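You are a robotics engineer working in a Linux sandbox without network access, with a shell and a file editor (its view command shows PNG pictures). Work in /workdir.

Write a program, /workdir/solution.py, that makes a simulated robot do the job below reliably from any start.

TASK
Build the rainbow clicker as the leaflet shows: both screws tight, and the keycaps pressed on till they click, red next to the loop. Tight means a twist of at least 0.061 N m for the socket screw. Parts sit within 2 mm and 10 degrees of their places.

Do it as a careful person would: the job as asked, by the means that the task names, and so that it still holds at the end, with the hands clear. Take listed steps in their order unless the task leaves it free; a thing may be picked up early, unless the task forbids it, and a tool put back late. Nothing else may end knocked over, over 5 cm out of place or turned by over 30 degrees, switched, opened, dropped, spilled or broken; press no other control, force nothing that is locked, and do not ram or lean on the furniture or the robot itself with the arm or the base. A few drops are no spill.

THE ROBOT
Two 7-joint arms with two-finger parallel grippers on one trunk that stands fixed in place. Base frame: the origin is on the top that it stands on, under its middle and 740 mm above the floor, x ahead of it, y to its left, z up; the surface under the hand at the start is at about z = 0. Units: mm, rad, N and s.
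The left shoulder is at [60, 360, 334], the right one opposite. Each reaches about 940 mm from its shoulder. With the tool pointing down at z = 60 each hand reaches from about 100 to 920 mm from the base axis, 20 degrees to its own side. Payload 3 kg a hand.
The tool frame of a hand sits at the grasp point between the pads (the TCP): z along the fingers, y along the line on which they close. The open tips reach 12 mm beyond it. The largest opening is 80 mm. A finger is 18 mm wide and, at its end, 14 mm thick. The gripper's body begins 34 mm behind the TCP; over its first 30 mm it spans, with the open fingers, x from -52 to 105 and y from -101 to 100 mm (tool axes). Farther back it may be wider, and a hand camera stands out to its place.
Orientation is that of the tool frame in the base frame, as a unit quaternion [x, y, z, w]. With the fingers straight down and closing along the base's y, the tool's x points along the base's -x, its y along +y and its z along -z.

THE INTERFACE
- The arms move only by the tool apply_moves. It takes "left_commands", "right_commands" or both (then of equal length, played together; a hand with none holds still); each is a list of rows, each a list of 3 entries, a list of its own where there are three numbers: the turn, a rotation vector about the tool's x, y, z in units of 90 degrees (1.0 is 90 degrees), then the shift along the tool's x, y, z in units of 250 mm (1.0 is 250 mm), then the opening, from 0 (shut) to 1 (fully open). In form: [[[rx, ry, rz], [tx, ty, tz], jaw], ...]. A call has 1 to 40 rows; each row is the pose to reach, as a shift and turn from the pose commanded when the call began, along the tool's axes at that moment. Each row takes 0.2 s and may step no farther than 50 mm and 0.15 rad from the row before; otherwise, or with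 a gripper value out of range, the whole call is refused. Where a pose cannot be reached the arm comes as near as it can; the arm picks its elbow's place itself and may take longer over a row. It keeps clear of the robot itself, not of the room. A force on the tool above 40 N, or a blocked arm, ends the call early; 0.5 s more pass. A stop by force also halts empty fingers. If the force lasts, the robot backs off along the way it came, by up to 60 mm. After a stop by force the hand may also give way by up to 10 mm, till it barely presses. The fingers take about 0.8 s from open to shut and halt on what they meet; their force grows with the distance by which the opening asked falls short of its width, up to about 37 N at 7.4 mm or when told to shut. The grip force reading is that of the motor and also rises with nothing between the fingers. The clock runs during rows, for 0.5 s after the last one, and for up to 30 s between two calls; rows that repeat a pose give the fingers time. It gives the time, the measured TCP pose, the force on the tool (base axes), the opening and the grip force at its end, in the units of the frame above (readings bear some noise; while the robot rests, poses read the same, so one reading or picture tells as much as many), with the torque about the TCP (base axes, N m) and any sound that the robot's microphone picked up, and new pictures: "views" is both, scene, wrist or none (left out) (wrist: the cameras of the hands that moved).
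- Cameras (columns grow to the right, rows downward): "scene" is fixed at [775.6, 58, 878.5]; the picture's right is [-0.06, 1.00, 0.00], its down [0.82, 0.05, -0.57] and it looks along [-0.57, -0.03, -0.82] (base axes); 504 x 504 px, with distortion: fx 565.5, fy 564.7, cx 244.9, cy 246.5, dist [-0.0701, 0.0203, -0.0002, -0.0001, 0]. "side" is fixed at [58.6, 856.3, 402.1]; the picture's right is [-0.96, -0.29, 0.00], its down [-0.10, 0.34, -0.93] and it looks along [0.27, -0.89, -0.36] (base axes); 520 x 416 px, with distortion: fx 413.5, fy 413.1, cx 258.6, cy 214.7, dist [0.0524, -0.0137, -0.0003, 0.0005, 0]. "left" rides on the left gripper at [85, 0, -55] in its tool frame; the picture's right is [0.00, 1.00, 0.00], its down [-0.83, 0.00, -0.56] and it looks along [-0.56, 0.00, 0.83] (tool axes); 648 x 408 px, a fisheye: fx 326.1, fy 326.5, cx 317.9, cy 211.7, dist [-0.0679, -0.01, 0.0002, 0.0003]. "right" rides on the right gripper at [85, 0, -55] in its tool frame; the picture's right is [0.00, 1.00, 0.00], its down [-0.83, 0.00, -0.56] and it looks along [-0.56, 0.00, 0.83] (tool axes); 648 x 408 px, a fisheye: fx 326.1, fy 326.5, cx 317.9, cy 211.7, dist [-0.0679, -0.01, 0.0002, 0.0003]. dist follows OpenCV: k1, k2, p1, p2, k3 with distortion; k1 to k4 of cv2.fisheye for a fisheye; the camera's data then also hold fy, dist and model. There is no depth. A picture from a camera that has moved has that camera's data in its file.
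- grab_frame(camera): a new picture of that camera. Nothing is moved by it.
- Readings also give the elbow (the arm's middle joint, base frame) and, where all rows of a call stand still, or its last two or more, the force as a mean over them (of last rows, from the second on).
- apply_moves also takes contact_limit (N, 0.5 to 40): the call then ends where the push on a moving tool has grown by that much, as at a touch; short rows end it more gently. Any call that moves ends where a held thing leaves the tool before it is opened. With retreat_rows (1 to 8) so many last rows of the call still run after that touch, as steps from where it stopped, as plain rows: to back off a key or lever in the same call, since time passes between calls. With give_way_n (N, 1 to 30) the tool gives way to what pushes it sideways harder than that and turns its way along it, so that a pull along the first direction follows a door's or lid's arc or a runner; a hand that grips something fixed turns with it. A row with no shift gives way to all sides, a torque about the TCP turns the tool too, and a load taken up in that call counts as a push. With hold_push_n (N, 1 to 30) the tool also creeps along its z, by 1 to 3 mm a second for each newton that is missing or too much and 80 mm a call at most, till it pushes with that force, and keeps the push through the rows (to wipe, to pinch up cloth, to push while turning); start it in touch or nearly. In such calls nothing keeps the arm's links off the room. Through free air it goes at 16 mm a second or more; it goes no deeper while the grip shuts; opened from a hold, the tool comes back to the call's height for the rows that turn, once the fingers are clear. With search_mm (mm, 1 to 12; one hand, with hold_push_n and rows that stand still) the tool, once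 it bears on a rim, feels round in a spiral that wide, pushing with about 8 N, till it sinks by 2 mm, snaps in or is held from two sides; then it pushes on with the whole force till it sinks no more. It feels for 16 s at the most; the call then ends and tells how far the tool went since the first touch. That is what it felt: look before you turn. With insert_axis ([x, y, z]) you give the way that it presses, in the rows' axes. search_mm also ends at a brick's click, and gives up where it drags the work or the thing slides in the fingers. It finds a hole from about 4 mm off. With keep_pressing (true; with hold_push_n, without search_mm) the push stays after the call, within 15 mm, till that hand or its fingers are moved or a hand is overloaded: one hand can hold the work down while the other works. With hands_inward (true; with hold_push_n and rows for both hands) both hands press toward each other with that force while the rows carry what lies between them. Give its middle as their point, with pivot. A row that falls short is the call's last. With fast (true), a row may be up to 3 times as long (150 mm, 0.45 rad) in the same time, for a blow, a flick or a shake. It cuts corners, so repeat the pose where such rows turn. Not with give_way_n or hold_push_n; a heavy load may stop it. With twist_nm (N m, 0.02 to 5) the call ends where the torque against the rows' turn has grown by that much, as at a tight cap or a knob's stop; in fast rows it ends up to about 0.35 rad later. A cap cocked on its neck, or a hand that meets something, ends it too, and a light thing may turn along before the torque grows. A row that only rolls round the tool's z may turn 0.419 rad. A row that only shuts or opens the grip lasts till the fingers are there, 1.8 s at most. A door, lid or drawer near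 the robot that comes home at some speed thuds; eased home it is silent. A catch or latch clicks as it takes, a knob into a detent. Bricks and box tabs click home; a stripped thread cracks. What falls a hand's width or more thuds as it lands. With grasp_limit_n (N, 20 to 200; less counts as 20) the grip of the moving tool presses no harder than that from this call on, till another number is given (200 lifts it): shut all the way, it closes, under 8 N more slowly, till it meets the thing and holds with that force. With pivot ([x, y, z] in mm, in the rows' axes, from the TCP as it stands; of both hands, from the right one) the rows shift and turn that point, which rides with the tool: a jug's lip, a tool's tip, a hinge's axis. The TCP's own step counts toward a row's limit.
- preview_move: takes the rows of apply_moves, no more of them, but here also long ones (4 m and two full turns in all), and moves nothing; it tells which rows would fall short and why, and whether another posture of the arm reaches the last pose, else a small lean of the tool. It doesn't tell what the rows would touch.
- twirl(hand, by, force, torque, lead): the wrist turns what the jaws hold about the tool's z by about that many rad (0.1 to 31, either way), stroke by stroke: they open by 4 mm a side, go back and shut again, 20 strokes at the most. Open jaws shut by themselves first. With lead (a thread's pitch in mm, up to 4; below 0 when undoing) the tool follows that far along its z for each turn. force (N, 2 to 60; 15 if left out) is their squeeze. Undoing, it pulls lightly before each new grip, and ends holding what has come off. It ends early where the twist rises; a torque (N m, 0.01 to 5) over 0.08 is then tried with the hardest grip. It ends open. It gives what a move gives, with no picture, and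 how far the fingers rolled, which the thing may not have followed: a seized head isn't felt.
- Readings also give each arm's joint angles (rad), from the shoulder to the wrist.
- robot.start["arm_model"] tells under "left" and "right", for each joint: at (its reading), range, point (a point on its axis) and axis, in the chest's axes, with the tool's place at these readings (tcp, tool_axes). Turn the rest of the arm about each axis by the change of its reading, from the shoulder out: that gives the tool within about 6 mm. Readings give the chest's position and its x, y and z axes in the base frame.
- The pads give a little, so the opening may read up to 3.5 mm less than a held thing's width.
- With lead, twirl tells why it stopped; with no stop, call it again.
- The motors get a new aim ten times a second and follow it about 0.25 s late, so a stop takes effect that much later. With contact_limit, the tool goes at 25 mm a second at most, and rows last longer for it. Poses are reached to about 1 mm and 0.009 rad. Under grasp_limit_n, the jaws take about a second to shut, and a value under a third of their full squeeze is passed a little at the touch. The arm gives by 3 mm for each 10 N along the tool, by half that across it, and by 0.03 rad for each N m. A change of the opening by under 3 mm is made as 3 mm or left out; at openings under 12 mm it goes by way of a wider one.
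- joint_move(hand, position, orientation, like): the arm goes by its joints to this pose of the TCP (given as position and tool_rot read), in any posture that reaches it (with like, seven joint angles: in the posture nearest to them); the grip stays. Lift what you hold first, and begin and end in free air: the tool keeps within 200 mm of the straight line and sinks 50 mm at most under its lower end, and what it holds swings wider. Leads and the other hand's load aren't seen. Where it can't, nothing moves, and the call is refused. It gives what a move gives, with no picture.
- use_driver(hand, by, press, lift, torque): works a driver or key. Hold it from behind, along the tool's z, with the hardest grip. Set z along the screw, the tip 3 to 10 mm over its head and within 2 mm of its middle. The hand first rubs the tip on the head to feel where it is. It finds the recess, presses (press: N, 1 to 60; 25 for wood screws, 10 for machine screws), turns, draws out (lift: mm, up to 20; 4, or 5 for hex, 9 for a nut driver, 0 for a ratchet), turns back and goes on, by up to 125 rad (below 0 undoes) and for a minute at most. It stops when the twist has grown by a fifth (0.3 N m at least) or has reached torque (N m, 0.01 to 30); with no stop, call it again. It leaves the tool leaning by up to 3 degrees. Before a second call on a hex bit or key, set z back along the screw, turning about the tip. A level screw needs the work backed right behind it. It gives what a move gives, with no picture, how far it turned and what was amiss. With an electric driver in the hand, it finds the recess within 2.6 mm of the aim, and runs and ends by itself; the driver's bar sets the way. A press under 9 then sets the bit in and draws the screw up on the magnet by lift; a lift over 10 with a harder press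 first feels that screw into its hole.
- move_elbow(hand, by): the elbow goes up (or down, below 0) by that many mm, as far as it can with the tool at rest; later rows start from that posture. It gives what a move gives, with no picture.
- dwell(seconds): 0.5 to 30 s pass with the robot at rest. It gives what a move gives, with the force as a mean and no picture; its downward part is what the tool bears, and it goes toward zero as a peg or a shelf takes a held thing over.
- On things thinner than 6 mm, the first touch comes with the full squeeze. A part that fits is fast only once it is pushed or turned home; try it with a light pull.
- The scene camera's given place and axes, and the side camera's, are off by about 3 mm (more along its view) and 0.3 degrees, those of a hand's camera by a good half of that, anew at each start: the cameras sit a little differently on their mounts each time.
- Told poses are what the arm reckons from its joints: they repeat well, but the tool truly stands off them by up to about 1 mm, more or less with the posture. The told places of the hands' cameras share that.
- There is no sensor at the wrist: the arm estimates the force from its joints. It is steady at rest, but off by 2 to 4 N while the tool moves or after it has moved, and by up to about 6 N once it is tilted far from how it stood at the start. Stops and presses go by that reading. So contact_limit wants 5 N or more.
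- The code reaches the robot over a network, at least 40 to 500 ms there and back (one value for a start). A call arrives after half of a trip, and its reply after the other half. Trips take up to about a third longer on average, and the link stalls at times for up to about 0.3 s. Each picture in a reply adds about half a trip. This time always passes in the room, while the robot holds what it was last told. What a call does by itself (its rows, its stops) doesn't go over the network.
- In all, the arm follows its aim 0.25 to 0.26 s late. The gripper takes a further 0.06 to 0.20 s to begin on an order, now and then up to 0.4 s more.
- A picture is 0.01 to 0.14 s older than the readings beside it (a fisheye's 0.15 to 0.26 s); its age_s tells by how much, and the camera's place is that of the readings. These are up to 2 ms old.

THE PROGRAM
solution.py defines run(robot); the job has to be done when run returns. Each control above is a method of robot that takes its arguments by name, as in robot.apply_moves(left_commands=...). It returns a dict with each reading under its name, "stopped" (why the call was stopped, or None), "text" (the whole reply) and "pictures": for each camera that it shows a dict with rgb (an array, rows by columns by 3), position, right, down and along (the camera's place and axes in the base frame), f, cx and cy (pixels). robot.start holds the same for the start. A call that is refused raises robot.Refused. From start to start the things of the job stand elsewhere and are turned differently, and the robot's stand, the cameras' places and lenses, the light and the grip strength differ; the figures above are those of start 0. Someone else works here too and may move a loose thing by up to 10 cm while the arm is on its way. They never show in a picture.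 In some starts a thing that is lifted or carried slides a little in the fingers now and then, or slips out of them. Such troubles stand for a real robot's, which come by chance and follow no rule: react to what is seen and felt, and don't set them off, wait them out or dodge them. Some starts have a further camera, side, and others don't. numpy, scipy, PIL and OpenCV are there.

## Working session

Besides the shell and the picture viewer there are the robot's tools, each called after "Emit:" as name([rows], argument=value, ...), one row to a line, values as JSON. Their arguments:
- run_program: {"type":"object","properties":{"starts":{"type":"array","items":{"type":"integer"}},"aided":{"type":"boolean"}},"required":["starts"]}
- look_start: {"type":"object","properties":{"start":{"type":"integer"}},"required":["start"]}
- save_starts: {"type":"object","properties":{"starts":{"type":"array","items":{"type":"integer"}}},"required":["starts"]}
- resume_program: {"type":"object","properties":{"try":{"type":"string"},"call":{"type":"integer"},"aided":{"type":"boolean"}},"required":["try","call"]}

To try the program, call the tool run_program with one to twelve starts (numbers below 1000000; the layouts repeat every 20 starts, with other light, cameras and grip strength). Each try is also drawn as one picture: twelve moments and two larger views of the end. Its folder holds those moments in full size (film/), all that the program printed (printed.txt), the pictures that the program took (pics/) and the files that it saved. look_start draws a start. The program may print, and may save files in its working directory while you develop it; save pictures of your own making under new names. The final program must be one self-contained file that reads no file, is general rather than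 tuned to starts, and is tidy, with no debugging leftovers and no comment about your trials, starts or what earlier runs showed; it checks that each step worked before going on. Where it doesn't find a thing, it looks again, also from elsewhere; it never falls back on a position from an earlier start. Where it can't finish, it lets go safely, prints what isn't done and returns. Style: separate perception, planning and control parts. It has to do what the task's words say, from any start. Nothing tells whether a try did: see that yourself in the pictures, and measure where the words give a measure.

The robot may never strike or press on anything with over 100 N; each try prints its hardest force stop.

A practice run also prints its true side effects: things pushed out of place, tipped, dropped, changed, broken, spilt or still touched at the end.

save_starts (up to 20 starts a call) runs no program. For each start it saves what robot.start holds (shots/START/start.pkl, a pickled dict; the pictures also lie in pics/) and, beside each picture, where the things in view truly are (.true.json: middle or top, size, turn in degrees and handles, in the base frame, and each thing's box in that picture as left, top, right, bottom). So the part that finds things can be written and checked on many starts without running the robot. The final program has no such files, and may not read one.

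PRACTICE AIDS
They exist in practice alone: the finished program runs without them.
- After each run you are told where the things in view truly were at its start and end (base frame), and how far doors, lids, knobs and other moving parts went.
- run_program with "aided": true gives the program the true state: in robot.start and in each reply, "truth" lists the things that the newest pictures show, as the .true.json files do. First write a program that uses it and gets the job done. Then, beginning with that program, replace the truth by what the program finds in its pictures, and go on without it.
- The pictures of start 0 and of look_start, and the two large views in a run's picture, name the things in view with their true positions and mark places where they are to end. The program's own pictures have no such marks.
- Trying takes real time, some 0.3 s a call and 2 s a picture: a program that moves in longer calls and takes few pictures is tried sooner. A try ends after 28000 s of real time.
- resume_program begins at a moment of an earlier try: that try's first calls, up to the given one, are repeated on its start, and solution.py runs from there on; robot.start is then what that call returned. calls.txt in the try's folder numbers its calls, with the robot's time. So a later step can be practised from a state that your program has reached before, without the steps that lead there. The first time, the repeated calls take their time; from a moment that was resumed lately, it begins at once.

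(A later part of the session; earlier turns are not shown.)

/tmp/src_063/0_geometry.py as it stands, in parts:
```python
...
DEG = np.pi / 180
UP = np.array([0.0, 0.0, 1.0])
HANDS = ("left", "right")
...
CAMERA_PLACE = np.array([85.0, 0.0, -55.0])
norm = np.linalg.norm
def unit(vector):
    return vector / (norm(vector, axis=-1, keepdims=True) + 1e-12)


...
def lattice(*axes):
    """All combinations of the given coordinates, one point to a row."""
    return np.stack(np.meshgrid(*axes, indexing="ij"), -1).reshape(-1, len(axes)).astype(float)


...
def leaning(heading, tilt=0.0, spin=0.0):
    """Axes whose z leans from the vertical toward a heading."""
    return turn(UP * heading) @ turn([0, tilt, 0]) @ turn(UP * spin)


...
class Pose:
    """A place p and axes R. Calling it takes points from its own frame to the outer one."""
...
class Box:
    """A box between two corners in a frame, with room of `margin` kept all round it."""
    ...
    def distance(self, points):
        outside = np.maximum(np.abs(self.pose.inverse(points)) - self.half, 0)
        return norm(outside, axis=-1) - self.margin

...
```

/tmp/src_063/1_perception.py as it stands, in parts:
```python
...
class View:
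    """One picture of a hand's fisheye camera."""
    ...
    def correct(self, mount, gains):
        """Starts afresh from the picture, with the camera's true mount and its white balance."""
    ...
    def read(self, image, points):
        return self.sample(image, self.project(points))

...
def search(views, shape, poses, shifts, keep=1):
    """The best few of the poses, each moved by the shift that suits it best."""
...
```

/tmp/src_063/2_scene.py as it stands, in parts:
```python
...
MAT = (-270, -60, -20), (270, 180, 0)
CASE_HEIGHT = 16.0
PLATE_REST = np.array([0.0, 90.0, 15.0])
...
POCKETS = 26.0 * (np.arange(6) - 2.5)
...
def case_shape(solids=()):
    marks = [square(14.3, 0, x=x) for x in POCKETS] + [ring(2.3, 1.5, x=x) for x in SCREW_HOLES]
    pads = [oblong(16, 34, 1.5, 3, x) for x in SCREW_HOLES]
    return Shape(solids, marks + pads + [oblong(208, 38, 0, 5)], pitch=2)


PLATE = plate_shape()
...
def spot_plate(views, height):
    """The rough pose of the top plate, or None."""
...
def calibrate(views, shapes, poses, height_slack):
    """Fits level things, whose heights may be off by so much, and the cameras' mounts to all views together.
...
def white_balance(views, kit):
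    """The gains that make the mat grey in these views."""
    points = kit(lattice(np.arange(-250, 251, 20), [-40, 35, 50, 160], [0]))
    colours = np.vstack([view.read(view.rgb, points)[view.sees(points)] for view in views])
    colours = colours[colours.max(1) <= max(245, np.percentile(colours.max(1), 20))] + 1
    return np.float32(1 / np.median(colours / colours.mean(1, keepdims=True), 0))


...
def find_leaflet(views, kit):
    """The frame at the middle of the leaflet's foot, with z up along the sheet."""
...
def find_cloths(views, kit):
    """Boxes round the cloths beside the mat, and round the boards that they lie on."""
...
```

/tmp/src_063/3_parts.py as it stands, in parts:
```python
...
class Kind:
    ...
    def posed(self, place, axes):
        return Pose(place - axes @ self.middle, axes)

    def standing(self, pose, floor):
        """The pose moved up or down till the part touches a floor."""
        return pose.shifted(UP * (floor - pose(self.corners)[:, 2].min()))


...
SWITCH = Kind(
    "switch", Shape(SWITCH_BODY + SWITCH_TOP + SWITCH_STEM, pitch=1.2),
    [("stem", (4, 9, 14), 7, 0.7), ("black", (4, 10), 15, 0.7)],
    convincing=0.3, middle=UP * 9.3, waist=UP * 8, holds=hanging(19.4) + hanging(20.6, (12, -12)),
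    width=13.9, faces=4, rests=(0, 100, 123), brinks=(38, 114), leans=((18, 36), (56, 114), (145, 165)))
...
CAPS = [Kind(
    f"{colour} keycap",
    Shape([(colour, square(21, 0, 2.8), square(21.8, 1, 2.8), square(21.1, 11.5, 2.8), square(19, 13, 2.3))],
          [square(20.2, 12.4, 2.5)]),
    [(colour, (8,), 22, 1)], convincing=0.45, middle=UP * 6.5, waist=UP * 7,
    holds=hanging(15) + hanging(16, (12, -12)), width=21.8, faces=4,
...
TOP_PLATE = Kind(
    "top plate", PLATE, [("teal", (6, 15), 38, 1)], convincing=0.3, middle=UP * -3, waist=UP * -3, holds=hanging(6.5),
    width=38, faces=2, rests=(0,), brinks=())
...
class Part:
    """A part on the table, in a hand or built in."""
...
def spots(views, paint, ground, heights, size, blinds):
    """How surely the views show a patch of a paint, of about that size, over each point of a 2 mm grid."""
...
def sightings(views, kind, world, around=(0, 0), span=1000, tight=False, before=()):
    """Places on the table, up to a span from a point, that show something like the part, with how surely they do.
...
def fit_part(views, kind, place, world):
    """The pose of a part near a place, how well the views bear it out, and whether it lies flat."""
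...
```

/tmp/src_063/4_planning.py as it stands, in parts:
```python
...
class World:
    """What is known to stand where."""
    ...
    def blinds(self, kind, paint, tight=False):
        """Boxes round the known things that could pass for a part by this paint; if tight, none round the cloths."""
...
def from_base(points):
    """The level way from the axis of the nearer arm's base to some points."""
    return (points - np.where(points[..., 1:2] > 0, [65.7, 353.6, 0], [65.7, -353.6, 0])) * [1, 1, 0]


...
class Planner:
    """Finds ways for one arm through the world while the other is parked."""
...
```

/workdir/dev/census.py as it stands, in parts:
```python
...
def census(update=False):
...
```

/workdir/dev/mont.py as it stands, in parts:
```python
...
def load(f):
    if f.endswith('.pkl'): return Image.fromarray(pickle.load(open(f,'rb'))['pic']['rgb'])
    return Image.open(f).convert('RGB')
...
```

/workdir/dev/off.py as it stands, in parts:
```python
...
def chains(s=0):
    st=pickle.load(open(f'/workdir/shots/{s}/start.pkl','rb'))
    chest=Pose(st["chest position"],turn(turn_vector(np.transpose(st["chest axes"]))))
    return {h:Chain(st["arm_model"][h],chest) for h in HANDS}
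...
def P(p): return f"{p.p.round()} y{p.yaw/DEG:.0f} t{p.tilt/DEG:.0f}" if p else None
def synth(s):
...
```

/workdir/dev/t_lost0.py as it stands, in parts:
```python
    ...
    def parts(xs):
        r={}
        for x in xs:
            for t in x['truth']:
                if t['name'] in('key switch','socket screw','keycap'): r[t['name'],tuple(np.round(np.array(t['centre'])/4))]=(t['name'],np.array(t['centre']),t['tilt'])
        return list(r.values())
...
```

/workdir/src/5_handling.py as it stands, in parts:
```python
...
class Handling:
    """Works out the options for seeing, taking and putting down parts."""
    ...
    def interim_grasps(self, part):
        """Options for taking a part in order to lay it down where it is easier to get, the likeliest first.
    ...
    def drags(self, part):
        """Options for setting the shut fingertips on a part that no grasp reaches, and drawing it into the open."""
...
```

View /workdir/pics/a.png

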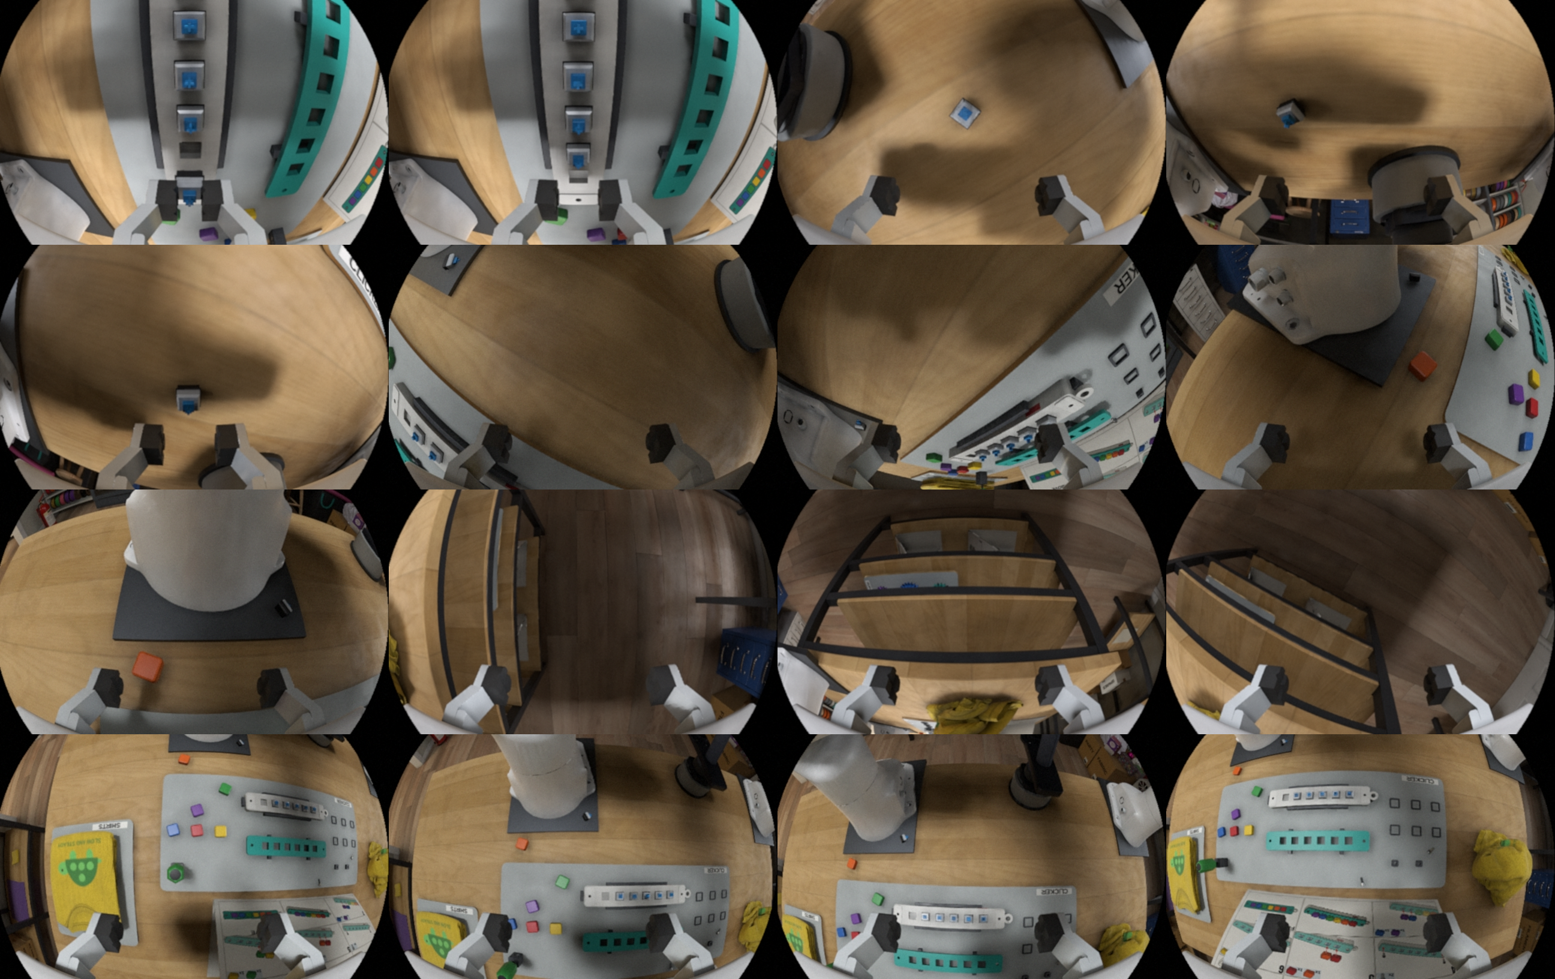

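```bash
cd /workdir && sed -n 1,175p src/1_perception.py; cat dev/off.py; cat runs/063_start333/pics/603_right.json
```

```text
# ======================================================================================
# Perception: pictures
# ======================================================================================

CAP_COLOURS = ("red", "orange", "yellow", "green", "blue", "purple")
# Lowest and highest hue (degrees) and least saturation of each paint under white light.
PAINTS = {
    "red": (-20, 7, 0.3), "orange": (9, 24, 0.45), "yellow": (40, 66, 0.32),
    "green": (100, 148, 0.25), "blue": (200, 240, 0.3), "purple": (252, 305, 0.22),
    "teal": (158, 187, 0.25), "stem": (194, 226, 0.33), "wood": (24, 40, 0.24), "handle": (72, 150, 0.3),
}
LOOKALIKES = (("stem", "blue"), ("green", "handle"))
EDGE_DIRECTIONS = 8
NO_SHIFT = np.zeros((1, 3))


class View:
    """One picture of a hand's fisheye camera."""

    def __init__(self, picture, hand, tool, opening):
        left, _, right = np.linalg.svd(np.column_stack([picture[k] for k in ("right", "down", "along")]))
        self.told = Pose(picture["position"], left @ right)
        self.picture, self.hand, self.tool, self.opening = picture, hand, tool, opening
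        self.focal = np.array([picture["f"], picture["fy"]])
        self.centre = np.array([picture["cx"], picture["cy"]])
        self.bend = np.r_[picture["dist"][::-1], 1.0]
        self.correct(np.zeros(6), np.ones(3))

    def correct(self, mount, gains):
        """Starts afresh from the picture, with the camera's true mount and its white balance."""
        for name in ("smooth", "edges"):
            vars(self).pop(name, None)
        self.camera, self.gains, self.maps = self.told.nudged(mount), np.float32(gains), {}
        self.clear = np.zeros(self.picture["rgb"].shape[:2], np.uint8)
        cv2.circle(self.clear, [int(c) for c in self.centre], int(0.95 * self.focal[0]), 1, -1)
        self.clear[:3] = self.clear[-3:] = 0
        self.cover(finger_boxes(self.tool, self.opening))
        rim = self.project(self.tool(lattice([21], np.linspace(-110, 110, 23), [-31])))
        cv2.fillPoly(self.clear, [np.int32(np.vstack([rim, rim[::-1] + [0, 300]]))], 0)

    def cover(self, boxes):
        """Rules out the pixels that these boxes take up."""
        self.clear = self.uncovered(boxes)

    def uncovered(self, boxes):
        """The clear pixels that these boxes do not take up."""
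        mask = self.clear.copy()
        for box in boxes:
            points = box.points(3 if box.half.max() < 30 else 9, box.margin)
            points = points[unit(points - self.camera.p) @ self.camera.R[:, 2] > 0.1]
            if len(points):
                cv2.fillConvexPoly(mask, cv2.convexHull(np.int32(np.round(self.project(points)))), 0)
        return mask

    def project(self, points):
        local = (np.asarray(points, float) - self.camera.p) @ self.camera.R
        radius = np.hypot(local[..., 0], local[..., 1]) + 1e-12
        angle = np.arctan2(radius, local[..., 2])
        scale = angle * np.polyval(self.bend, np.minimum(angle, 1.5) ** 2) / radius
        return local[..., :2] * scale[..., None] * self.focal + self.centre

    def rays(self, pixels):
        flat = (np.asarray(pixels, float) - self.centre) / self.focal
        angle = bent = norm(flat, axis=-1, keepdims=True) + 1e-12
        for _ in range(8):
            angle = bent / np.polyval(self.bend, angle ** 2)
        return np.concatenate([flat / bent * np.sin(angle), np.cos(angle)], -1) @ self.camera.R.T

    def hit(self, pixels, height):
        rays = self.rays(pixels)
        return self.camera.p + rays * (height - self.camera.p[2]) / np.minimum(rays[..., 2:], -1e-3)

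    def scale(self, point):
        """Pixels to the millimetre at a point."""
        return self.focal[0] / norm(point - self.camera.p, axis=-1)

    def sample(self, image, pixels):
        flat = np.float32(pixels).reshape(-1, 2)
        rows = np.resize(flat, (len(flat) // 1024 + 1, 1024, 2))
        values = cv2.remap(image, rows, None, cv2.INTER_LINEAR).reshape(-1, *image.shape[2:])
        return values[:len(flat)].reshape(np.shape(pixels)[:-1] + image.shape[2:])

    def read(self, image, points):
        return self.sample(image, self.project(points))

    def sees(self, points):
        return self.read(self.clear, points) > 0

    @property
    def rgb(self):
        return np.float32(self.picture["rgb"] * self.gains)

    @cached_property
    def smooth(self):
        return cv2.GaussianBlur(self.rgb, (0, 0), 0.8)

    def glitter(self):
        """How surely each pixel lies in fine detail that is more than grain and runs more than one way."""
        light = cv2.GaussianBlur(self.smooth, (0, 0), 2)
        detail = (self.smooth - light) / (light.mean(2, keepdims=True) + 25)
        dx, dy = cv2.Sobel(detail, -1, 1, 0) / 8, cv2.Sobel(detail, -1, 0, 1) / 8
        xx, yy, xy = (cv2.GaussianBlur((a * b).sum(2), (0, 0), 2) for a, b in ((dx, dx), (dy, dy), (dx, dy)))
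        weakest = np.sqrt(np.maximum(0, 0.47 * (xx + yy) - np.hypot((xx - yy) / 2, xy)))
        grain = np.median(weakest[self.clear > 0]) + 0.001
        return ramp(weakest, 1.1 * grain, 2.8 * grain)

    def tint(self, name):
        """How surely each pixel shows a paint, from 0 to 1."""
        hue, saturation, value = cv2.split(cv2.cvtColor(self.smooth, cv2.COLOR_RGB2HSV))
        if name == "black":
            backdrop = cv2.medianBlur(np.uint8(np.minimum(value, 254)), 81)
            return ramp(value / (backdrop + 1), 0.62, 0.38) * ramp(saturation, 0.6, 0.4)
        if name == "plain":
            return ramp(saturation, 0.42, 0.22)
        if name == "grey":
            return self.tint("plain") * (1 - self.paint("black"))
        if name == "steel":
            return 0.35 + 0.45 * self.glitter()
        low, high, least = PAINTS[name]
        if name == "orange":  # it looks yellower where the red channel is burnt out
            high = high + 7 * (self.picture["rgb"][..., 0] > 248)
        beyond = np.abs(wrap(hue - (low + high) / 2, 360)) - (high - low) / 2
        return ramp(beyond, 2, -2) * ramp(saturation, least - 0.07, least + 0.07) * ramp(saturation * value, 5, 11)

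    def paint(self, name):
        """The tint of the clear pixels, kept for the next time."""
        if name not in self.maps:
            self.maps[name] = np.float32(self.tint(name) * self.clear)
        return self.maps[name]

    @cached_property
    def edges(self):
        """For each direction across an edge, how surely each pixel lies on such an edge."""
        light = cv2.GaussianBlur(self.smooth.mean(2), (0, 0), 4) + 25
        dx, dy = (cv2.Sobel(self.smooth, -1, *order) / 8 / light[..., None] for order in ((1, 0), (0, 1)))
        angles = np.arange(EDGE_DIRECTIONS) * np.pi / EDGE_DIRECTIONS
        slope = np.array([norm(dx * np.float32(np.cos(a)) + dy * np.float32(np.sin(a)), axis=2) for a in angles])
        along = np.roll(slope, EDGE_DIRECTIONS // 2, 0)
        return np.float16((slope - along) / (slope + along + 0.07) * self.clear)


# ======================================================================================
# Perception: shapes and how they are fitted to pictures
# ======================================================================================

def ring(radius, z, sides=16, x=0.0):
    angles = np.arange(sides) * 2 * np.pi / sides
    return np.c_[x + radius * np.cos(angles), radius * np.sin(angles), np.full(sides, z)]


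def hexagon(radius, z):
    return ring(radius, z, 6)[:, [1, 0, 2]]


def oblong(length, width, z, corner=0.0, x=0.0):
    signs = np.array([(1, 1), (-1, 1), (-1, -1), (1, -1)])
    angles = (np.arange(4)[:, None] + (np.linspace(0, 1, 4) if corner else 0)) * np.pi / 2
    arcs = corner * np.stack([np.cos(angles), np.sin(angles)], -1)
    flat = ((signs * (np.array([length, width]) / 2 - corner))[:, None] + arcs).reshape(-1, 2)
    return np.c_[flat + [x, 0], np.full(len(flat), z)]


def square(side, z, corner=0.0, x=0.0):
    return oblong(side, side, z, corner, x)


def walk(loop, pitch):
    """Evenly spaced points on a closed line, and its direction at each."""
    steps = np.roll(loop, -1, 0) - loop
    ends = np.cumsum(norm(steps, axis=1))
    at = np.arange(pitch / 2, ends[-1], pitch)
    index = np.searchsorted(ends, at)
    directions = unit(steps)[index]
    return loop[index] + steps[index] - directions * (ends[index] - at)[:, None], directions

exec(open('/workdir/dev/dv.py').read())
sys.path.insert(0,'/workdir/dev')
from census import census
def chains(s=0):
    st=pickle.load(open(f'/workdir/shots/{s}/start.pkl','rb'))
    chest=Pose(st["chest position"],turn(turn_vector(np.transpose(st["chest axes"]))))
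    return {h:Chain(st["arm_model"][h],chest) for h in HANDS}
KINDS={k.name:k for k in [SWITCH,SCREW,TOP_PLATE,DRIVER]+CAPS}
def dec(x):
    if isinstance(x,tuple) and x[0]=='K': return KINDS[x[1]]
    if isinstance(x,tuple) and x[0]=='O': o=object.__new__(globals()[x[1]]); vars(o).update({k:dec(v) for k,v in x[2].items()}); return o
    return [dec(v) for v in x] if isinstance(x,list) else x
def P(p): return f"{p.p.round()} y{p.yaw/DEG:.0f} t{p.tilt/DEG:.0f}" if p else None
def synth(s):
    T=census()[s];by=lambda n:[t for t in T if n in t['name']]
    d=by('top plate')[0];kit=Pose([*d['centre'][:2],d['centre'][2]+3],leaning(d['yaw']*DEG))@Pose(-PLATE_REST);tb=kit.p[2]-8
    L=by('leaflet');lf=Pose([*kit([0,270,0])[:2],tb],leaning(0,LEAFLET_LEAN))
    if L:
        R=leaning(wrap(L[0]['yaw']*DEG,np.pi/2),LEAFLET_LEAN);lf=Pose(np.array(L[0]['centre'])-R[:,2]*152,R)
    cl=[Box(Pose([*t['centre'][:2],0]),(-90,-90,tb),(90,90,70),3) for t in by('shirt')][:2]
    w=World(kit,lf,cl);w.parts=[Part(TOP_PLATE,kit@Pose(PLATE_REST),measured=True,flat=True),Part(DRIVER,w.holder,measured=True,flat=True)]
    for nm,ks in(('key switch',[SWITCH]*6),('socket screw',[SCREW]*2),('keycap',CAPS)):
        for t,k in zip(by(nm),ks):
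            c=np.array(t['centre']);mid=UP*(k.corners[:,2].max()/2);best=[]
            for h in np.arange(0,360,90 if t['tilt'] in(0,80,100,123,92) else 15):
                R=leaning((t['yaw']+h)*DEG,t['tilt']*DEG,-h*DEG);p=Pose(c-R@mid,R)
                best.append((min(0,Boxes(w.floors+w.fixtures).gap(Boxes(k.boxes(BASE)),p)+1.5),-h,p))
            p=max(best,key=lambda b:b[:2])[2];flat=min(abs(t['tilt']-r) for r in k.rests)<2
            if flat: p=k.standing(p,w.floor(c))
            w.parts.append(Part(k,p,1,True,flat))
    return w,Handling(Planner(chains(s),w))
def world(d,n):
    t=ld(d,n).d['t'];S=max((pickle.load(open(f,'rb')) for f in glob.glob(d+'/s*.pkl')),key=lambda s:(s['t']<=t)*s['t']);w=dec(S['world'])
    w.first_kit=w.kit;w.move_kit(w.kit);b=w.scenery[-1];w.sheet=Box(b.pose,-b.half,b.half,-4);w.cloths=w.scenery[:-1];return w
{"position": [271.6, -299.0, 370.3], "right": [0.0014, 1.0, 0.0019], "down": [0.9905, -0.0011, -0.1375], "along": [-0.1375, 0.002, -0.9905], "f": 326.1, "cx": 317.9, "cy": 211.7, "fy": 326.5, "dist": [-0.0679, -0.01, 0.0002, 0.0003], "model": "fisheye", "age_s": 0.185}
```

```bash
cd /workdir && cat dev/dv.py | head -20; cat >> dev/off.py <<'E'
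def ldp(f,opening=80.):
    import json
    pic=json.load(open(f[:-4]+'.json'));pic['rgb']=cv2.imread(f)[...,::-1].copy()
    cam=Pose(pic['position'],np.column_stack([pic[k] for k in('right','down','along')]))
    rel=Pose(CAMERA_PLACE,np.column_stack([[0,1,0],unit([-.83,0,-.56]),unit([-.56,0,.83])]))
    return View(pic,'left' if 'left' in f else 'right',cam@rel.inverse,opening)
def pworld(views):
    plate=spot_plate(views,18);plate=search(views,PLATE,[plate],lattice(*[np.arange(-4,5)]*2,np.arange(-8,9,2)))[0]
    (plate,case),mounts=calibrate(views,[PLATE,case_shape()],[plate,plate@Pose(UP*CASE_HEIGHT-PLATE_REST)],50)
    kit=Pose([*case.p[:2],(case.p[2]-CASE_HEIGHT+plate.p[2]-PLATE_REST[2])/2],leaning(case.yaw));G={}
    for h in HANDS:
        own=[v for v in views if v.hand==h];G[h]=white_balance(own,kit)
        for v in own: v.correct(mounts[h],G[h])
    w=World(kit,find_leaflet(views,kit),find_cloths(views,kit));w.parts=[Part(TOP_PLATE,plate,measured=True,flat=True)]
    return w,mounts,G
E
cat > /tmp/a.py <<'E'
exec(open('/workdir/dev/off.py').read())
d='runs/063_start333/pics/'
def L(ns): return [ldp(glob.glob(d+f'{n:03d}_*t.png')[0]) for n in ns]
first=L([251,254,258,261,267,270,273,277])
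w,m,G=pworld(first);print(P(w.kit),G)
for k in CAPS:
    s=sightings(first,k,w);w.parts.append(Part(k,k.posed(s[0][0],np.eye(3)),s[0][1]))
for x in POCKETS[:5]: w.parts.append(Part(SWITCH,w.case@Pose([x,0,-5]),seat=Pose([x,0,-5])))
for ns in ([586,589,592,595,600,603,607,610],[655,658,661,664,669,672,675,678],[549,552],[536,540]):
    vs=L(ns)
    for v in vs: v.correct(m[v.hand],G[v.hand])
    print(ns,[v.camera.p.round() for v in vs])
    for kw in (dict(tight=True,before=first),dict(tight=True),{}):
        print(list(kw),[(p[:2].astype(int).tolist(),round(float(b),2)) for p,b in sightings(vs,SWITCH,w,**kw)][:14])
    xs,ys=np.arange(90,170,2.),np.arange(-320,-240,2.);g=lattice(xs,ys,[w.table]).reshape(len(xs),len(ys),3)
    for paint,hs,size,sh in SWITCH.cues:
        print(paint,spots(vs,paint,g,hs,size,w.blinds(SWITCH,paint,True)).max(),spots(vs,paint,g,hs,size,[]).max())
print(w.table)
E
python /tmp/a.py; d=runs/063_start333/pics; python - <<'E'
import cv2,numpy as np
d='/workdir/runs/063_start333/pics/'
ims=[]
for f,(x,y) in [('603_right',(330,130)),('607_right',(215,178)),('552_right',(472,196)),('536_right',(105,28))]:
    im=cv2.copyMakeBorder(cv2.imread(d+f+'.png'),40,40,40,40,0)[y:y+80,x:x+80];ims.append(cv2.resize(im,None,fx=4,fy=4,interpolation=cv2.INTER_CUBIC))
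cv2.imwrite('/workdir/pics/a.png',np.hstack(ims))
E
```

```text
import glob,pickle,sys,time
exec(compile(''.join(open(f).read() for f in sorted(glob.glob('/workdir/src/*.py'))),'sol','exec'))
np.set_printoptions(precision=2,suppress=True,linewidth=170)
def old(f):
    d=pickle.load(open(f,'rb'));v=View(d['pic'],d['hand'],Pose(d['p'],d['R']),d['width']);v.d=d;return v
def save(im,f='/workdir/pics/a.png'): im=np.clip(im,0,255).astype(np.uint8);cv2.imwrite(f,np.ascontiguousarray(im[...,::-1]) if im.ndim==3 else im)
def mont(ims,c):
    ims=list(ims)+[ims[0]*0]*(-len(ims)%c);save(np.vstack([np.hstack(ims[i:i+c]) for i in range(0,len(ims),c)]))
def drawbox(im,v,b,col=(255,0,0)):
    P=b.points()
    for i in range(8):
        for k in (1,2,4):
            if not i&k: cv2.polylines(im,[np.int32(v.project(np.linspace(P[i],P[i|k],12)))],False,col)
def crop(v,c,items=(),r=18,n=240,text='',gain=True):
    uv=v.project(c);h=r*v.scale(c);k=n/(2*h);M=np.float32([[k,0,n/2-k*uv[0]],[0,k,n/2-k*uv[1]]])
    im=cv2.warpAffine(v.rgb,M,(n,n),flags=cv2.INTER_CUBIC)
    if gain: im=im*min(3,200/np.percentile(im,97))
    im=np.clip(im,0,255).astype(np.uint8)
    for sh,p in items:
        for _,_,px,_ in sh.lines(v,p,sh.hulls(v,p)):
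[ 285. -188.    3.] y-91 t0 {'left': array([1.01, 1.  , 0.99], dtype=float32), 'right': array([1.02, 0.99, 1.  ], dtype=float32)}
[586, 589, 592, 595, 600, 603, 607, 610] [array([401., 399., 380.]), array([269., 301., 370.]), array([270., 150., 370.]), array([400., 110., 380.]), array([ 401., -398.,  379.]), array([ 271., -300.,  370.]), array([ 270., -149.,  370.]), array([ 401., -110.,  380.])]
['tight', 'before'] [([132, -286], 0.2)]
['tight'] [([432, -546], 0.42), ([408, -548], 0.41), ([500, 566], 0.4), ([476, -544], 0.39), ([356, -554], 0.33), ([376, -126], 0.31), ([494, 416], 0.3), ([78, 268], 0.29), ([384, 568], 0.27), ([102, 270], 0.25), ([426, -406], 0.24), ([126, -442], 0.24), ([134, -286], 0.22), ([136, 270], 0.21)]
[] [([500, 566], 0.4), ([78, 268], 0.29), ([384, 568], 0.27), ([102, 270], 0.25), ([426, -406], 0.24), ([126, -442], 0.24), ([134, -286], 0.22), ([136, 270], 0.21), ([78, -268], 0.21)]
stem 0.28205457 0.41751635
black 0.449165 0.27508318
[655, 658, 661, 664, 669, 672, 675, 678] [array([371., 395., 380.]), array([240., 294., 371.]), array([241., 145., 370.]), array([371., 105., 380.]), array([ 372., -403.,  380.]), array([ 240., -305.,  370.]), array([ 242., -153.,  370.]), array([ 371., -113.,  381.])]
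['tight', 'before'] [([90, -442], 0.42), ([500, 544], 0.41), ([464, 568], 0.33), ([344, 568], 0.22), ([370, 522], 0.21), ([132, -286], 0.21), ([368, 434], 0.2), ([444, -430], 0.2)]
['tight'] [([442, -544], 0.45), ([418, -548], 0.42), ([506, -544], 0.4), ([526, -540], 0.39), ([356, -554], 0.36), ([504, 544], 0.29), ([90, -442], 0.28), ([78, 266], 0.28), ([370, -254], 0.24), ([464, 568], 0.23), ([496, 406], 0.23), ([482, 564], 0.23), ([132, -286], 0.23), ([366, 566], 0.22)]
[] [([504, 544], 0.29), ([90, -442], 0.28), ([78, 266], 0.28), ([464, 568], 0.23), ([482, 564], 0.23), ([132, -286], 0.23), ([366, 566], 0.22)]
stem 0.2576172 0.43220067
black 0.45958194 0.28853947
[549, 552] [array([ 171., -517.,  159.]), array([ 215., -379.,  160.])]
['tight', 'before'] [([350, -298], 0.69), ([350, -224], 0.62), ([352, -192], 0.61), ([132, -286], 0.35), ([134, -302], 0.35)]
['tight'] [([354, -300], 0.5), ([350, -224], 0.41), ([352, -192], 0.41), ([132, -286], 0.32)]
[] [([132, -286], 0.32)]
stem 0.091572374 0.05122341
black 0.650799 0.72613007
[536, 540] [array([ 151., -127.,  134.]), array([147., -25.,  95.])]
['tight', 'before'] [([346, -252], 0.76), ([344, -98], 0.58), ([148, -254], 0.31), ([304, -92], 0.28), ([302, -202], 0.26)]
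['tight'] [([346, -252], 0.51), ([344, -98], 0.39), ([148, -260], 0.22)]
[] [([148, -260], 0.22)]
stem 0.0 0.89919496
black 0.45088512 0.50038606
-5.263389886784859
```

View /workdir/pics/a.png

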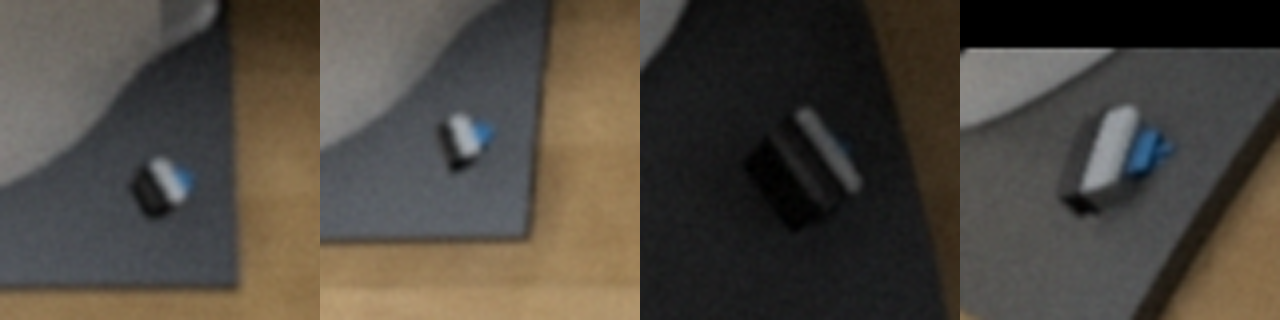

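```bash
cd /workdir && cat > /tmp/a.py <<'E'
exec(open('/workdir/dev/off.py').read())
d='runs/063_start333/pics/'
def L(ns): return [ldp(glob.glob(d+f'{n:03d}_*t.png')[0]) for n in ns]
first=L([251,254,258,261,267,270,273,277])
w,m,G=pworld(first)
for k in CAPS:
    s=sightings(first,k,w);w.parts.append(Part(k,k.posed(s[0][0],np.eye(3)),s[0][1]))
for x in POCKETS[:5]: w.parts.append(Part(SWITCH,w.case@Pose([x,0,-5]),seat=Pose([x,0,-5])))
pl=np.array([130,-285,2.])
ns=sorted(int(f.split('/')[-1].split('_')[0]) for f in glob.glob(d+'*t.png'))
import json
out=[]
for n in ns:
    if n>530:
        p=np.array(json.load(open(glob.glob(d+f'{n:03d}_*t.json')[0]))['position'])
        out.append('S' if p[2]>360 else f'{n}:{p[0]:.0f},{p[1]:.0f}')
print(' '.join(out))
for ns in ([549,552],[536,552]):
    vs=L(ns)
    for v in vs: v.correct(m[v.hand],G[v.hand])
    r=fit_part(vs,SWITCH,pl,w);print(P(r[0]),r[1:])
part=Part(SWITCH,r[0],1,True,r[2]);w.parts.append(part)
H=Handling(Planner(chains(0),w));t=time.time()
for o in itertools.islice(H.interim_grasps(part),4): print(o.cost,o.hand,P(o.poses[1]),time.time()-t)
print(len(list(H.drags(part))),time.time()-t)
E
timeout 550 python /tmp/a.py
```

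```text
536:152,-127 540:148,-26 549:172,-518 552:215,-378 557:382,568 560:427,660 563:504,598 566:529,488 569:263,538 574:356,586 578:263,482 582:393,547 S S S S S S S S 615:448,456 618:497,549 621:589,497 624:556,390 627:396,488 630:442,582 633:534,510 636:638,516 640:498,494 643:522,382 646:481,460 650:575,418 S S S S S S S S 682:165,-486 685:42,-542 690:429,569 693:517,626 696:289,542 699:337,634 702:165,567 705:158,710 712:439,-542 715:433,-686 721:151,558 724:251,603 S S S S S S S S 754:505,-568 757:535,-430 760:417,-546 763:405,-689 769:484,543 772:595,581 775:610,487 778:577,379 783:469,-542 786:534,-672 792:420,516 796:466,608 800:542,546 803:566,437 806:281,467 809:328,562 812:311,525 815:358,616 818:198,460 821:298,507 824:451,550 827:445,654 830:316,483 834:402,539 S S S S S S S S 865:228,502 868:336,492 871:177,506 874:285,497 877:216,565 880:263,661 884:221,508 887:221,348 890:478,527 893:468,638 896:550,516 899:609,418 S S S S S S S S 930:581,536 933:695,562 937:360,488 940:447,546 943:269,508 946:317,600 949:131,527 952:230,574 955:396,465 959:488,513 963:526,397 966:491,503 S S S S S S S S 998:484,567 1001:595,604 1004:253,433 1007:343,497 1010:416,456 1013:462,548 1016:547,489 1019:650,493 1022:405,541 1025:492,598 1028:310,554 1031:357,647 1036:215,524 1039:278,654 1042:352,467 1045:439,526 1048:212,484 1051:321,475 1054:286,568 1057:332,660 1060:516,483 1063:540,372 1066:199,531 1069:308,520 S S S S S S S S 1101:217,529 1104:264,385 1107:350,569 1110:437,626 1113:414,507 1116:438,397 1119:321,563 1122:367,658 1125:120,193 1128:183,278 1132:43,199 1135:173,224 1139:212,451 1142:204,298 S S S S S S S S 1174:332,544 1177:379,637 1180:467,569 1183:555,626 1186:641,595 1190:587,485 1193:499,472 1197:590,522 1200:654,432 1205:543,396 1208:469,529 1212:525,617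 S S S S S S S S 1244:468,435 1247:576,402 1250:604,508 1254:579,618 1257:632,621 1261:579,511 1264:656,429 1268:632,540 1275:357,-550 1278:345,-693 1281:448,-542 1284:512,-671
[ 133. -295.    4.] y-68 t100 (np.float64(0.2364862521774874), True)
[ 134. -291.    4.] y-58 t100 (np.float64(0.17909755808788716), True)
0 3.6895081996917725
```

```bash
cd /workdir && cat > /tmp/a.py <<'E'
exec(open('/workdir/dev/off.py').read())
C=census();print(len(C))
out=[]
for s in list(C)[:60]:
    T=C[s];by=lambda n:[t for t in T if n in t['name']]
    if not by('top plate'): continue
    d=by('top plate')[0];kit=Pose([*d['centre'][:2],d['centre'][2]+3],leaning(d['yaw']*DEG))@Pose(-PLATE_REST)
    b=Box(kit,*MAT)
    out.append((s,[int(max([b.distance(np.array(t['centre'],float)) for t in by(n)] or [0])) for n in('key switch','socket screw','keycap')]))
print(out)
w,H=synth(13)
for yaw in range(0,180,30):
  for at in ([127,-283,0],[132,-278,0],[140,-270,0]):
    p=Part(SWITCH,SWITCH.standing(SWITCH.posed(np.array(at,float),leaning(yaw*DEG,100*DEG)),w.table),1,True,True);w.parts.append(p)
    t=time.time();o=next(H.interim_grasps(p),None);print(yaw,norm(from_base(p.place)).round(),o and (round(o.cost),o.hand,P(o.poses[1])),len(list(H.drags(p))),round(time.time()-t));w.parts.pop()
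E
timeout 550 python /tmp/a.py; cat src/6_control.py
```

```text
84
[(0, [101, 3, 71]), (1, [76, 2, 109]), (2, [122, 24, 17]), (3, [77, 16, 9]), (4, [90, 4, 94]), (5, [127, 2, 23]), (6, [87, 2, 30]), (7, [82, 4, 7]), (8, [46, 69, 7]), (9, [49, 2, 18]), (10, [63, 6, 64]), (11, [25, 20, 18]), (12, [38, 21, 18]), (13, [114, 29, 11]), (14, [49, 18, 12]), (15, [76, 17, 15]), (16, [50, 3, 6]), (17, [43, 3, 58]), (18, [120, 3, 8]), (19, [19, 10, 19]), (21, [76, 2, 109]), (22, [122, 24, 17]), (26, [87, 2, 30]), (27, [82, 4, 7]), (30, [62, 6, 64]), (32, [38, 21, 18]), (33, [114, 29, 10]), (34, [49, 18, 12]), (36, [50, 2, 6]), (37, [43, 3, 58]), (38, [120, 3, 8]), (39, [19, 10, 19]), (40, [101, 3, 71]), (41, [76, 2, 109]), (43, [77, 16, 9]), (46, [87, 2, 30]), (48, [48, 69, 7]), (50, [63, 6, 64]), (52, [38, 20, 18]), (53, [114, 29, 10]), (54, [49, 18, 12]), (55, [76, 17, 15]), (58, [120, 4, 8]), (59, [19, 10, 19]), (60, [101, 4, 71]), (61, [76, 2, 109]), (62, [122, 24, 17]), (63, [77, 16, 9]), (64, [89, 3, 94]), (65, [127, 2, 23]), (66, [87, 2, 30]), (67, [82, 3, 7]), (68, [46, 69, 7]), (69, [49, 2, 19]), (70, [63, 6, 64]), (71, [25, 20, 18]), (72, [38, 21, 18]), (73, [114, 29, 11]), (74, [49, 18, 12]), (75, [76, 17, 15])]
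0 93.0 None 0 3
0 101.0 None 0 5
0 112.0 (234, 'left', '[ 135. -246.   13.] y-165 t132') 12 1
30 93.0 None 0 3
30 101.0 (333, 'left', '[ 114. -260.   19.] y-120 t120') 0 1
30 112.0 (268, 'left', '[ 129. -248.   18.] y-150 t128') 6 1
60 93.0 None 0 3
60 101.0 (297, 'left', '[ 114. -260.   19.] y-120 t120') 0 1
60 112.0 (279, 'right', '[ 155. -268.   18.] y-105 t128') 6 1
90 93.0 None 0 3
90 101.0 (345, 'left', '[ 115. -261.   19.] y-120 t120') 0 1
90 112.0 (279, 'right', '[ 155. -269.   18.] y-105 t128') 12 1
120 93.0 None 0 3
120 101.0 None 0 5
120 112.0 (342, 'right', '[ 156. -268.   18.] y-105 t128') 12 2
150 93.0 None 0 3
150 101.0 None 0 5
150 112.0 (453, 'left', '[ 126. -248.   16.] y-142 t128') 18 4
# ======================================================================================
# Control
# ======================================================================================

class Setback(Exception):
    """A step did not work out; it may when tried anew."""
    weight = 1  # how much of the patience for a step it uses up


class Lost(Setback):
    """A part is nowhere to be seen."""
    weight = 5


class NoWay(Setback):
    """The arms cannot get to a pose."""
    weight = 2


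class Bump(Setback):
    """An arm has met something on its way."""


class BadHold(Setback):
    """A part does not sit in the fingers as it should."""


class Arm:
    """Commands to one arm, and its newest readings."""

    def __init__(self, robot, hand):
        self.robot, self.hand, self.reply = robot, hand, robot.start
        self.opening = min(80.0, self.width)
        self.load = None
        self.clicked = False  # whether a keycap was heard to click since this was last reset
        self.mount, self.gains = np.zeros(6), np.ones(3, np.float32)

    def reading(self, name):
        return np.array(self.reply[f"{self.hand}_{name}"], float)

    @property
    def pose(self):
        return Pose(self.reading("position"), Rotation.from_quat(self.reading("tool_rot")).as_matrix())

    @property
    def joints(self):
        return self.reading("joint angles")

    @property
    def width(self):
        return float(self.reading("grip_width"))

    @property
    def lowest(self):
        """The height of the fingers' lowest corner."""
        return min(box.points()[:, 2].min() for box in finger_boxes(self.pose, self.width))

    def rows(self, steps):
        """Poses in the frame of the pose last commanded, as rows whose turns run on without a jump."""
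        rows, last = [], np.zeros(3)
        for step in steps:
            vector = turn_vector(step.R)
            last = min((vector + k * 2 * np.pi * unit(vector) for k in (0, -1, 1)), key=lambda v: norm(v - last))
            rows.append([(last / (90 * DEG)).tolist(), (step.p / 250).tolist(), self.opening / 80])
        return {f"{self.hand}_commands": rows}

    def play(self, steps, **options):
        try:
            self.reply = self.robot.apply_moves(**self.rows(steps), **options)
        except self.robot.Refused as refusal:
            raise NoWay(f"the robot refused a move: {refusal}") from None
        self.clicked |= any(sound in str(self.reply.get("heard")) for sound in ("snap", "click"))
        return self.reply["stopped"]

    def run(self, poses, **options):
        """Goes through close poses in free air."""
        origin = self.pose
        while poses:
            steps = [origin.inverse @ pose for pose in poses[:40]]
            steps = list(itertools.takewhile(lambda step: norm(turn_vector(step.R)) < 3, steps))
            stopped = self.play(steps, **options)
            if stopped:
                raise (NoWay if "robot's body" in stopped else Bump)(f"the {self.hand} arm was stopped: {stopped}")
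            origin, poses = poses[len(steps) - 1], poses[len(steps):]
        miss = self.pose.twist_to(origin)
        if norm(miss[:3]) > 8 or norm(miss[3:]) > 0.08:
            raise NoWay(f"the {self.hand} arm fell short")

    def follow(self, legs):
        """Goes along legs, resting at the corners; an empty hand turns twice as fast."""
        poses = []
        for leg in legs:
            brisk = self.load is None and norm(leg[-1].p - leg[0].p) < 25 * len(leg)
            poses += poses[-1:] + (leg[::-2][::-1] if brisk else leg)
        self.run(poses, fast=self.load is None)

    def move(self, target, reach=45.0):
        self.run(between(self.pose, target, reach=reach))

    def settle(self, target, tolerance=0.3):
        """Goes to a pose, slowly at the end, and takes out what friction leaves of the error at the load's tip.

        A tool that comes down on something stays there.
        """
        way, tip, commanded = target.p - self.pose.p, self.load.held.p if self.load else np.zeros(3), target.p[2]
        near = target.shifted(-way * min(1, 3.9 / (norm(way) + 1e-9)))
        self.run(between(self.pose, near, reach=5) + between(near, target, reach=1.4), contact_limit=22)
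        for _ in range(4):
            if self.pose.p[2] > commanded + 2.2 and self.reading("contact_force")[2] > 6:
                return self.ease(commanded)
            miss, skew = target(tip) - self.pose(tip), self.pose.twist_to(target)[3:]
            skew *= np.abs(skew) > 0.012
            if np.abs(miss * [1, 1, 0.6]).max() <= tolerance and not skew.any():
                return
            commanded += 0.7 * miss[2]
            if self.play([Pose(tip).nudged(0.7 * np.r_[miss @ self.pose.R, skew]) @ Pose(-tip)]):
                return

    def nudge(self, shift, pace=8.0, **options):
        """Shifts the commanded pose, whatever the tool bears on."""
        count = int(norm(shift) / pace) + 1
        return self.play([Pose(shift @ self.pose.R * k / count) for k in range(1, count + 1)], **options)

    def press(self, depth):
        """Pushes down lightly by that much and takes back what the tool did not go."""
        goal = self.pose.p[2] - depth
        if not self.nudge(-UP * depth, pace=max(1.5, depth / 12), contact_limit=20):
            self.ease(goal)
        if self.load and self.width < 2:
            raise Setback(f"the {self.load.kind.name} has slipped out of the fingers")

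    def ease(self, commanded):
        """Takes the load off a tool that was sent down to a height and did not get there."""
        stuck = self.pose.p[2] - commanded
        if stuck > 0.9:
            self.nudge(UP * (stuck - 0.6), pace=4.0)

    def feel_round(self):
        """Bears down lightly and circles till the load sinks off the rim that it stands on."""
        self.play([BASE] * 2, hold_push_n=8, search_mm=2.5, insert_axis=(-UP @ self.pose.R).tolist())

    def press_till_click(self):
        """Pushes down harder and harder, up to about 35 N."""
        commanded = self.pose.p[2]
        for step in (3, 2, 2, 2, 1.5, 1.5, 1.5, 1.5):
            if self.clicked or norm(self.reading("contact_force")) > 32:
                break
            commanded -= step
            if self.nudge(-UP * step, pace=1.5):
                return
        self.ease(commanded)

    def spin(self, tip, angles, rises=0.0, **options):
        """Turns the tool clockwise about the upright line through a point of its frame, a row to each angle."""
        down, rows = -UP @ self.pose.R, np.broadcast(angles, rises)
        steps = [Pose(tip - down * rise, turn(down * angle)) @ Pose(-tip) for angle, rise in rows]
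        stopped = self.play(steps, fast=True, **options)
        if stopped and "torque" not in stopped:
            raise Bump(f"the {self.hand} arm was stopped: {stopped}")
        return bool(stopped)

    def turned_from(self, pose):
        """How far the tool is turned clockwise from a pose, as seen from above."""
        return (pose.yaw - self.pose.yaw + 0.5) % (2 * np.pi) - 0.5

    def change_posture(self, target, posture):
        try:
            self.reply = self.robot.joint_move(hand=self.hand, position=target.p.tolist(), like=posture.tolist(),
                                               orientation=Rotation.from_matrix(target.R).as_quat().tolist())
        except self.robot.Refused:
            return False
        if self.reply["stopped"]:
            raise Bump(f"the {self.hand} arm was stopped: {self.reply['stopped']}")
        return True

    def raise_elbow(self):
        with suppress(self.robot.Refused):
            self.reply = self.robot.move_elbow(hand=self.hand, by=150)

    def can_pass(self, poses):
        """Asks the robot whether its own joints and links let the tool through these poses."""
        origin = self.pose.inverse
        steps = [origin @ pose for pose in poses[::-(len(poses) // 20 + 1)][::-1]]
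        try:
            reply = self.robot.preview_move(**self.rows(steps))
        except self.robot.Refused:
            return False
        return f"{self.hand} hand would fall short" not in reply

    def grip(self, opening):
        self.opening = opening
        self.play([BASE])

    def look(self):
        self.play([BASE], views="wrist")
        return self.corrected(View(self.reply["pictures"][self.hand], self.hand, self.pose, self.width))

    def corrected(self, view):
        view.correct(self.mount, self.gains)
        return view


class Pilot:
    """Takes the arms to where the planner's options begin, one arm at a time."""

    def __init__(self, arms, planner, active):
        self.arms, self.planner, self.active = arms, planner, active
        self.latest = []  # the poses of the option last set out for
        self.trail = []  # where the active arm has stopped since it was parked

    def effort(self, option):
        arm, goal = self.arms[option.hand], option.poses[0]
        twist = arm.pose.twist_to(goal)
        return (option.cost + 2 * norm(twist[3:]) + 0.005 * norm(twist[:3])
                + 0.11 * max(0, -SIDE[option.hand] * goal.p[1]) + 10 * (self.active == OTHER[option.hand]))

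    @property
    def swivel(self):
        """How far the elbow of the arm that is out has swung aside."""
        return self.planner.chains[self.active].swivel(self.arms[self.active].joints) if self.active else 0.0

    def mind_elbow(self, most_swivel=150):
        if self.swivel > most_swivel:
            self.arms[self.active].raise_elbow()

    def take(self, options, what, limit=np.inf):
        """Goes to the first pose of the best option that can be reached; gives that option and its arm."""
        self.mind_elbow()
        order = itertools.count()
        queue = sorted((self.effort(option), next(order), option, None, False)
                       for option in options if self.arms[OTHER[option.hand]].load is None)
        while queue and queue[0][0] < limit:
            cost, _, option, posture, anew = heapq.heappop(queue)
            if posture is None:
                for posture, anew in itertools.product(self.planner.postures(option.hand, option.poses), (0, 1)):
                    extra = self.planner.chains[option.hand].strain(posture) + 12 * anew
                    heapq.heappush(queue, (cost + extra, next(order), option, posture, anew))
                continue
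            with suppress(NoWay):
                self.latest = option.poses
                if (not anew or self.change_posture(option, posture)) and self.travel(option, posture):
                    self.trail.append(option.poses[0])
                    return option, self.arms[option.hand]
        raise NoWay(f"found no way to {what}")

    def clear_fingers(self, arm, opening):
        """Raises an empty hand till its fingers are free to move to another opening."""
        room = self.planner.room(arm.hand)
        bodies = [hand_body(round(width)) for width in np.linspace(arm.width, opening, 4)]
        for rise in range(0, 121, 15):
            if all(room.gap(body, arm.pose.shifted(UP * rise), 3) >= 3 for body in bodies):
                return rise and arm.nudge(UP * rise, pace=15)

    def plans(self, finder, option, posture):
        arm = self.arms[option.hand]
        if arm.load:
            body = hand_body(arm.width, arm.load.kind, arm.load.held)
        else:
            body = hand_body(option.opening or arm.opening)
            self.clear_fingers(arm, option.opening or arm.opening)
        for route in finder(option, posture, arm.pose, arm.joints, body):
            if self.active == OTHER[option.hand]:
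                self.park()
            yield route

    def set_out(self, arm, option, route):
        self.active = option.hand
        if arm.load is None:
            arm.opening = option.opening or arm.opening
        arm.follow(route.legs)
        return all(self.assume(arm, posture) for posture in route.postures)

    def travel(self, option, posture):
        arm = self.arms[option.hand]
        for route in itertools.islice(self.plans(self.planner.routes, option, posture), 3):
            if arm.can_pass(sum(route.legs, []) + self.planner.onward(option.poses)):
                return self.set_out(arm, option, route)
        return False

    def change_posture(self, option, posture):
        arm = self.arms[option.hand]
        for route in self.plans(self.planner.changes, option, posture):
            if norm(arm.pose.p - route.legs[-1][-1].p) < 10 or arm.can_pass(sum(route.legs, [])):
                return self.set_out(arm, option, route)
        return False

    def assume(self, arm, posture):
        """Takes an arm to a posture in short moves of its joints, and in still shorter ones if the robot refuses."""
        chain = self.planner.chains[arm.hand]
        for stride in (0.7, 0.35, 0.17):
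            change = np.abs(posture - arm.joints)
            count = int(max(*change[:6], change[6] / 2) / stride) + (change.max() > 0.08)
            if all(arm.change_posture(chain.forward(step)[0], step)
                   for step in np.linspace(arm.joints, posture, count + 1)[1:]):
                return True
        return False

    def retreat(self):
        """Takes the arm that is out one stop back along the way that it came."""
        self.trail, stops = self.trail[:-2], self.trail[-2:-1]
        self.take([Option(0, self.active, [pose]) for pose in stops], "go back")

    def park(self):
        """Takes the arm that is out back to its side and usual posture, if need be by the way that it came."""
        if self.active is None:
            return
        arm, target, usual = self.arms[self.active], parking(self.active), self.planner.usual[self.active]
        stops = [Option(200 * index, arm.hand, [pose]) for index, pose in enumerate([target, *self.trail[-5:-1]])]
        while stops:
            try:
                stops = stops[:stops.index(self.take(stops, "park")[0])]
            except NoWay:
                raise Setback(f"the {arm.hand} arm cannot get out of the way") from None
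        if np.abs(arm.joints - usual).max() > 0.3:
            arm.change_posture(target, usual)
        self.active, self.trail = None, []
```

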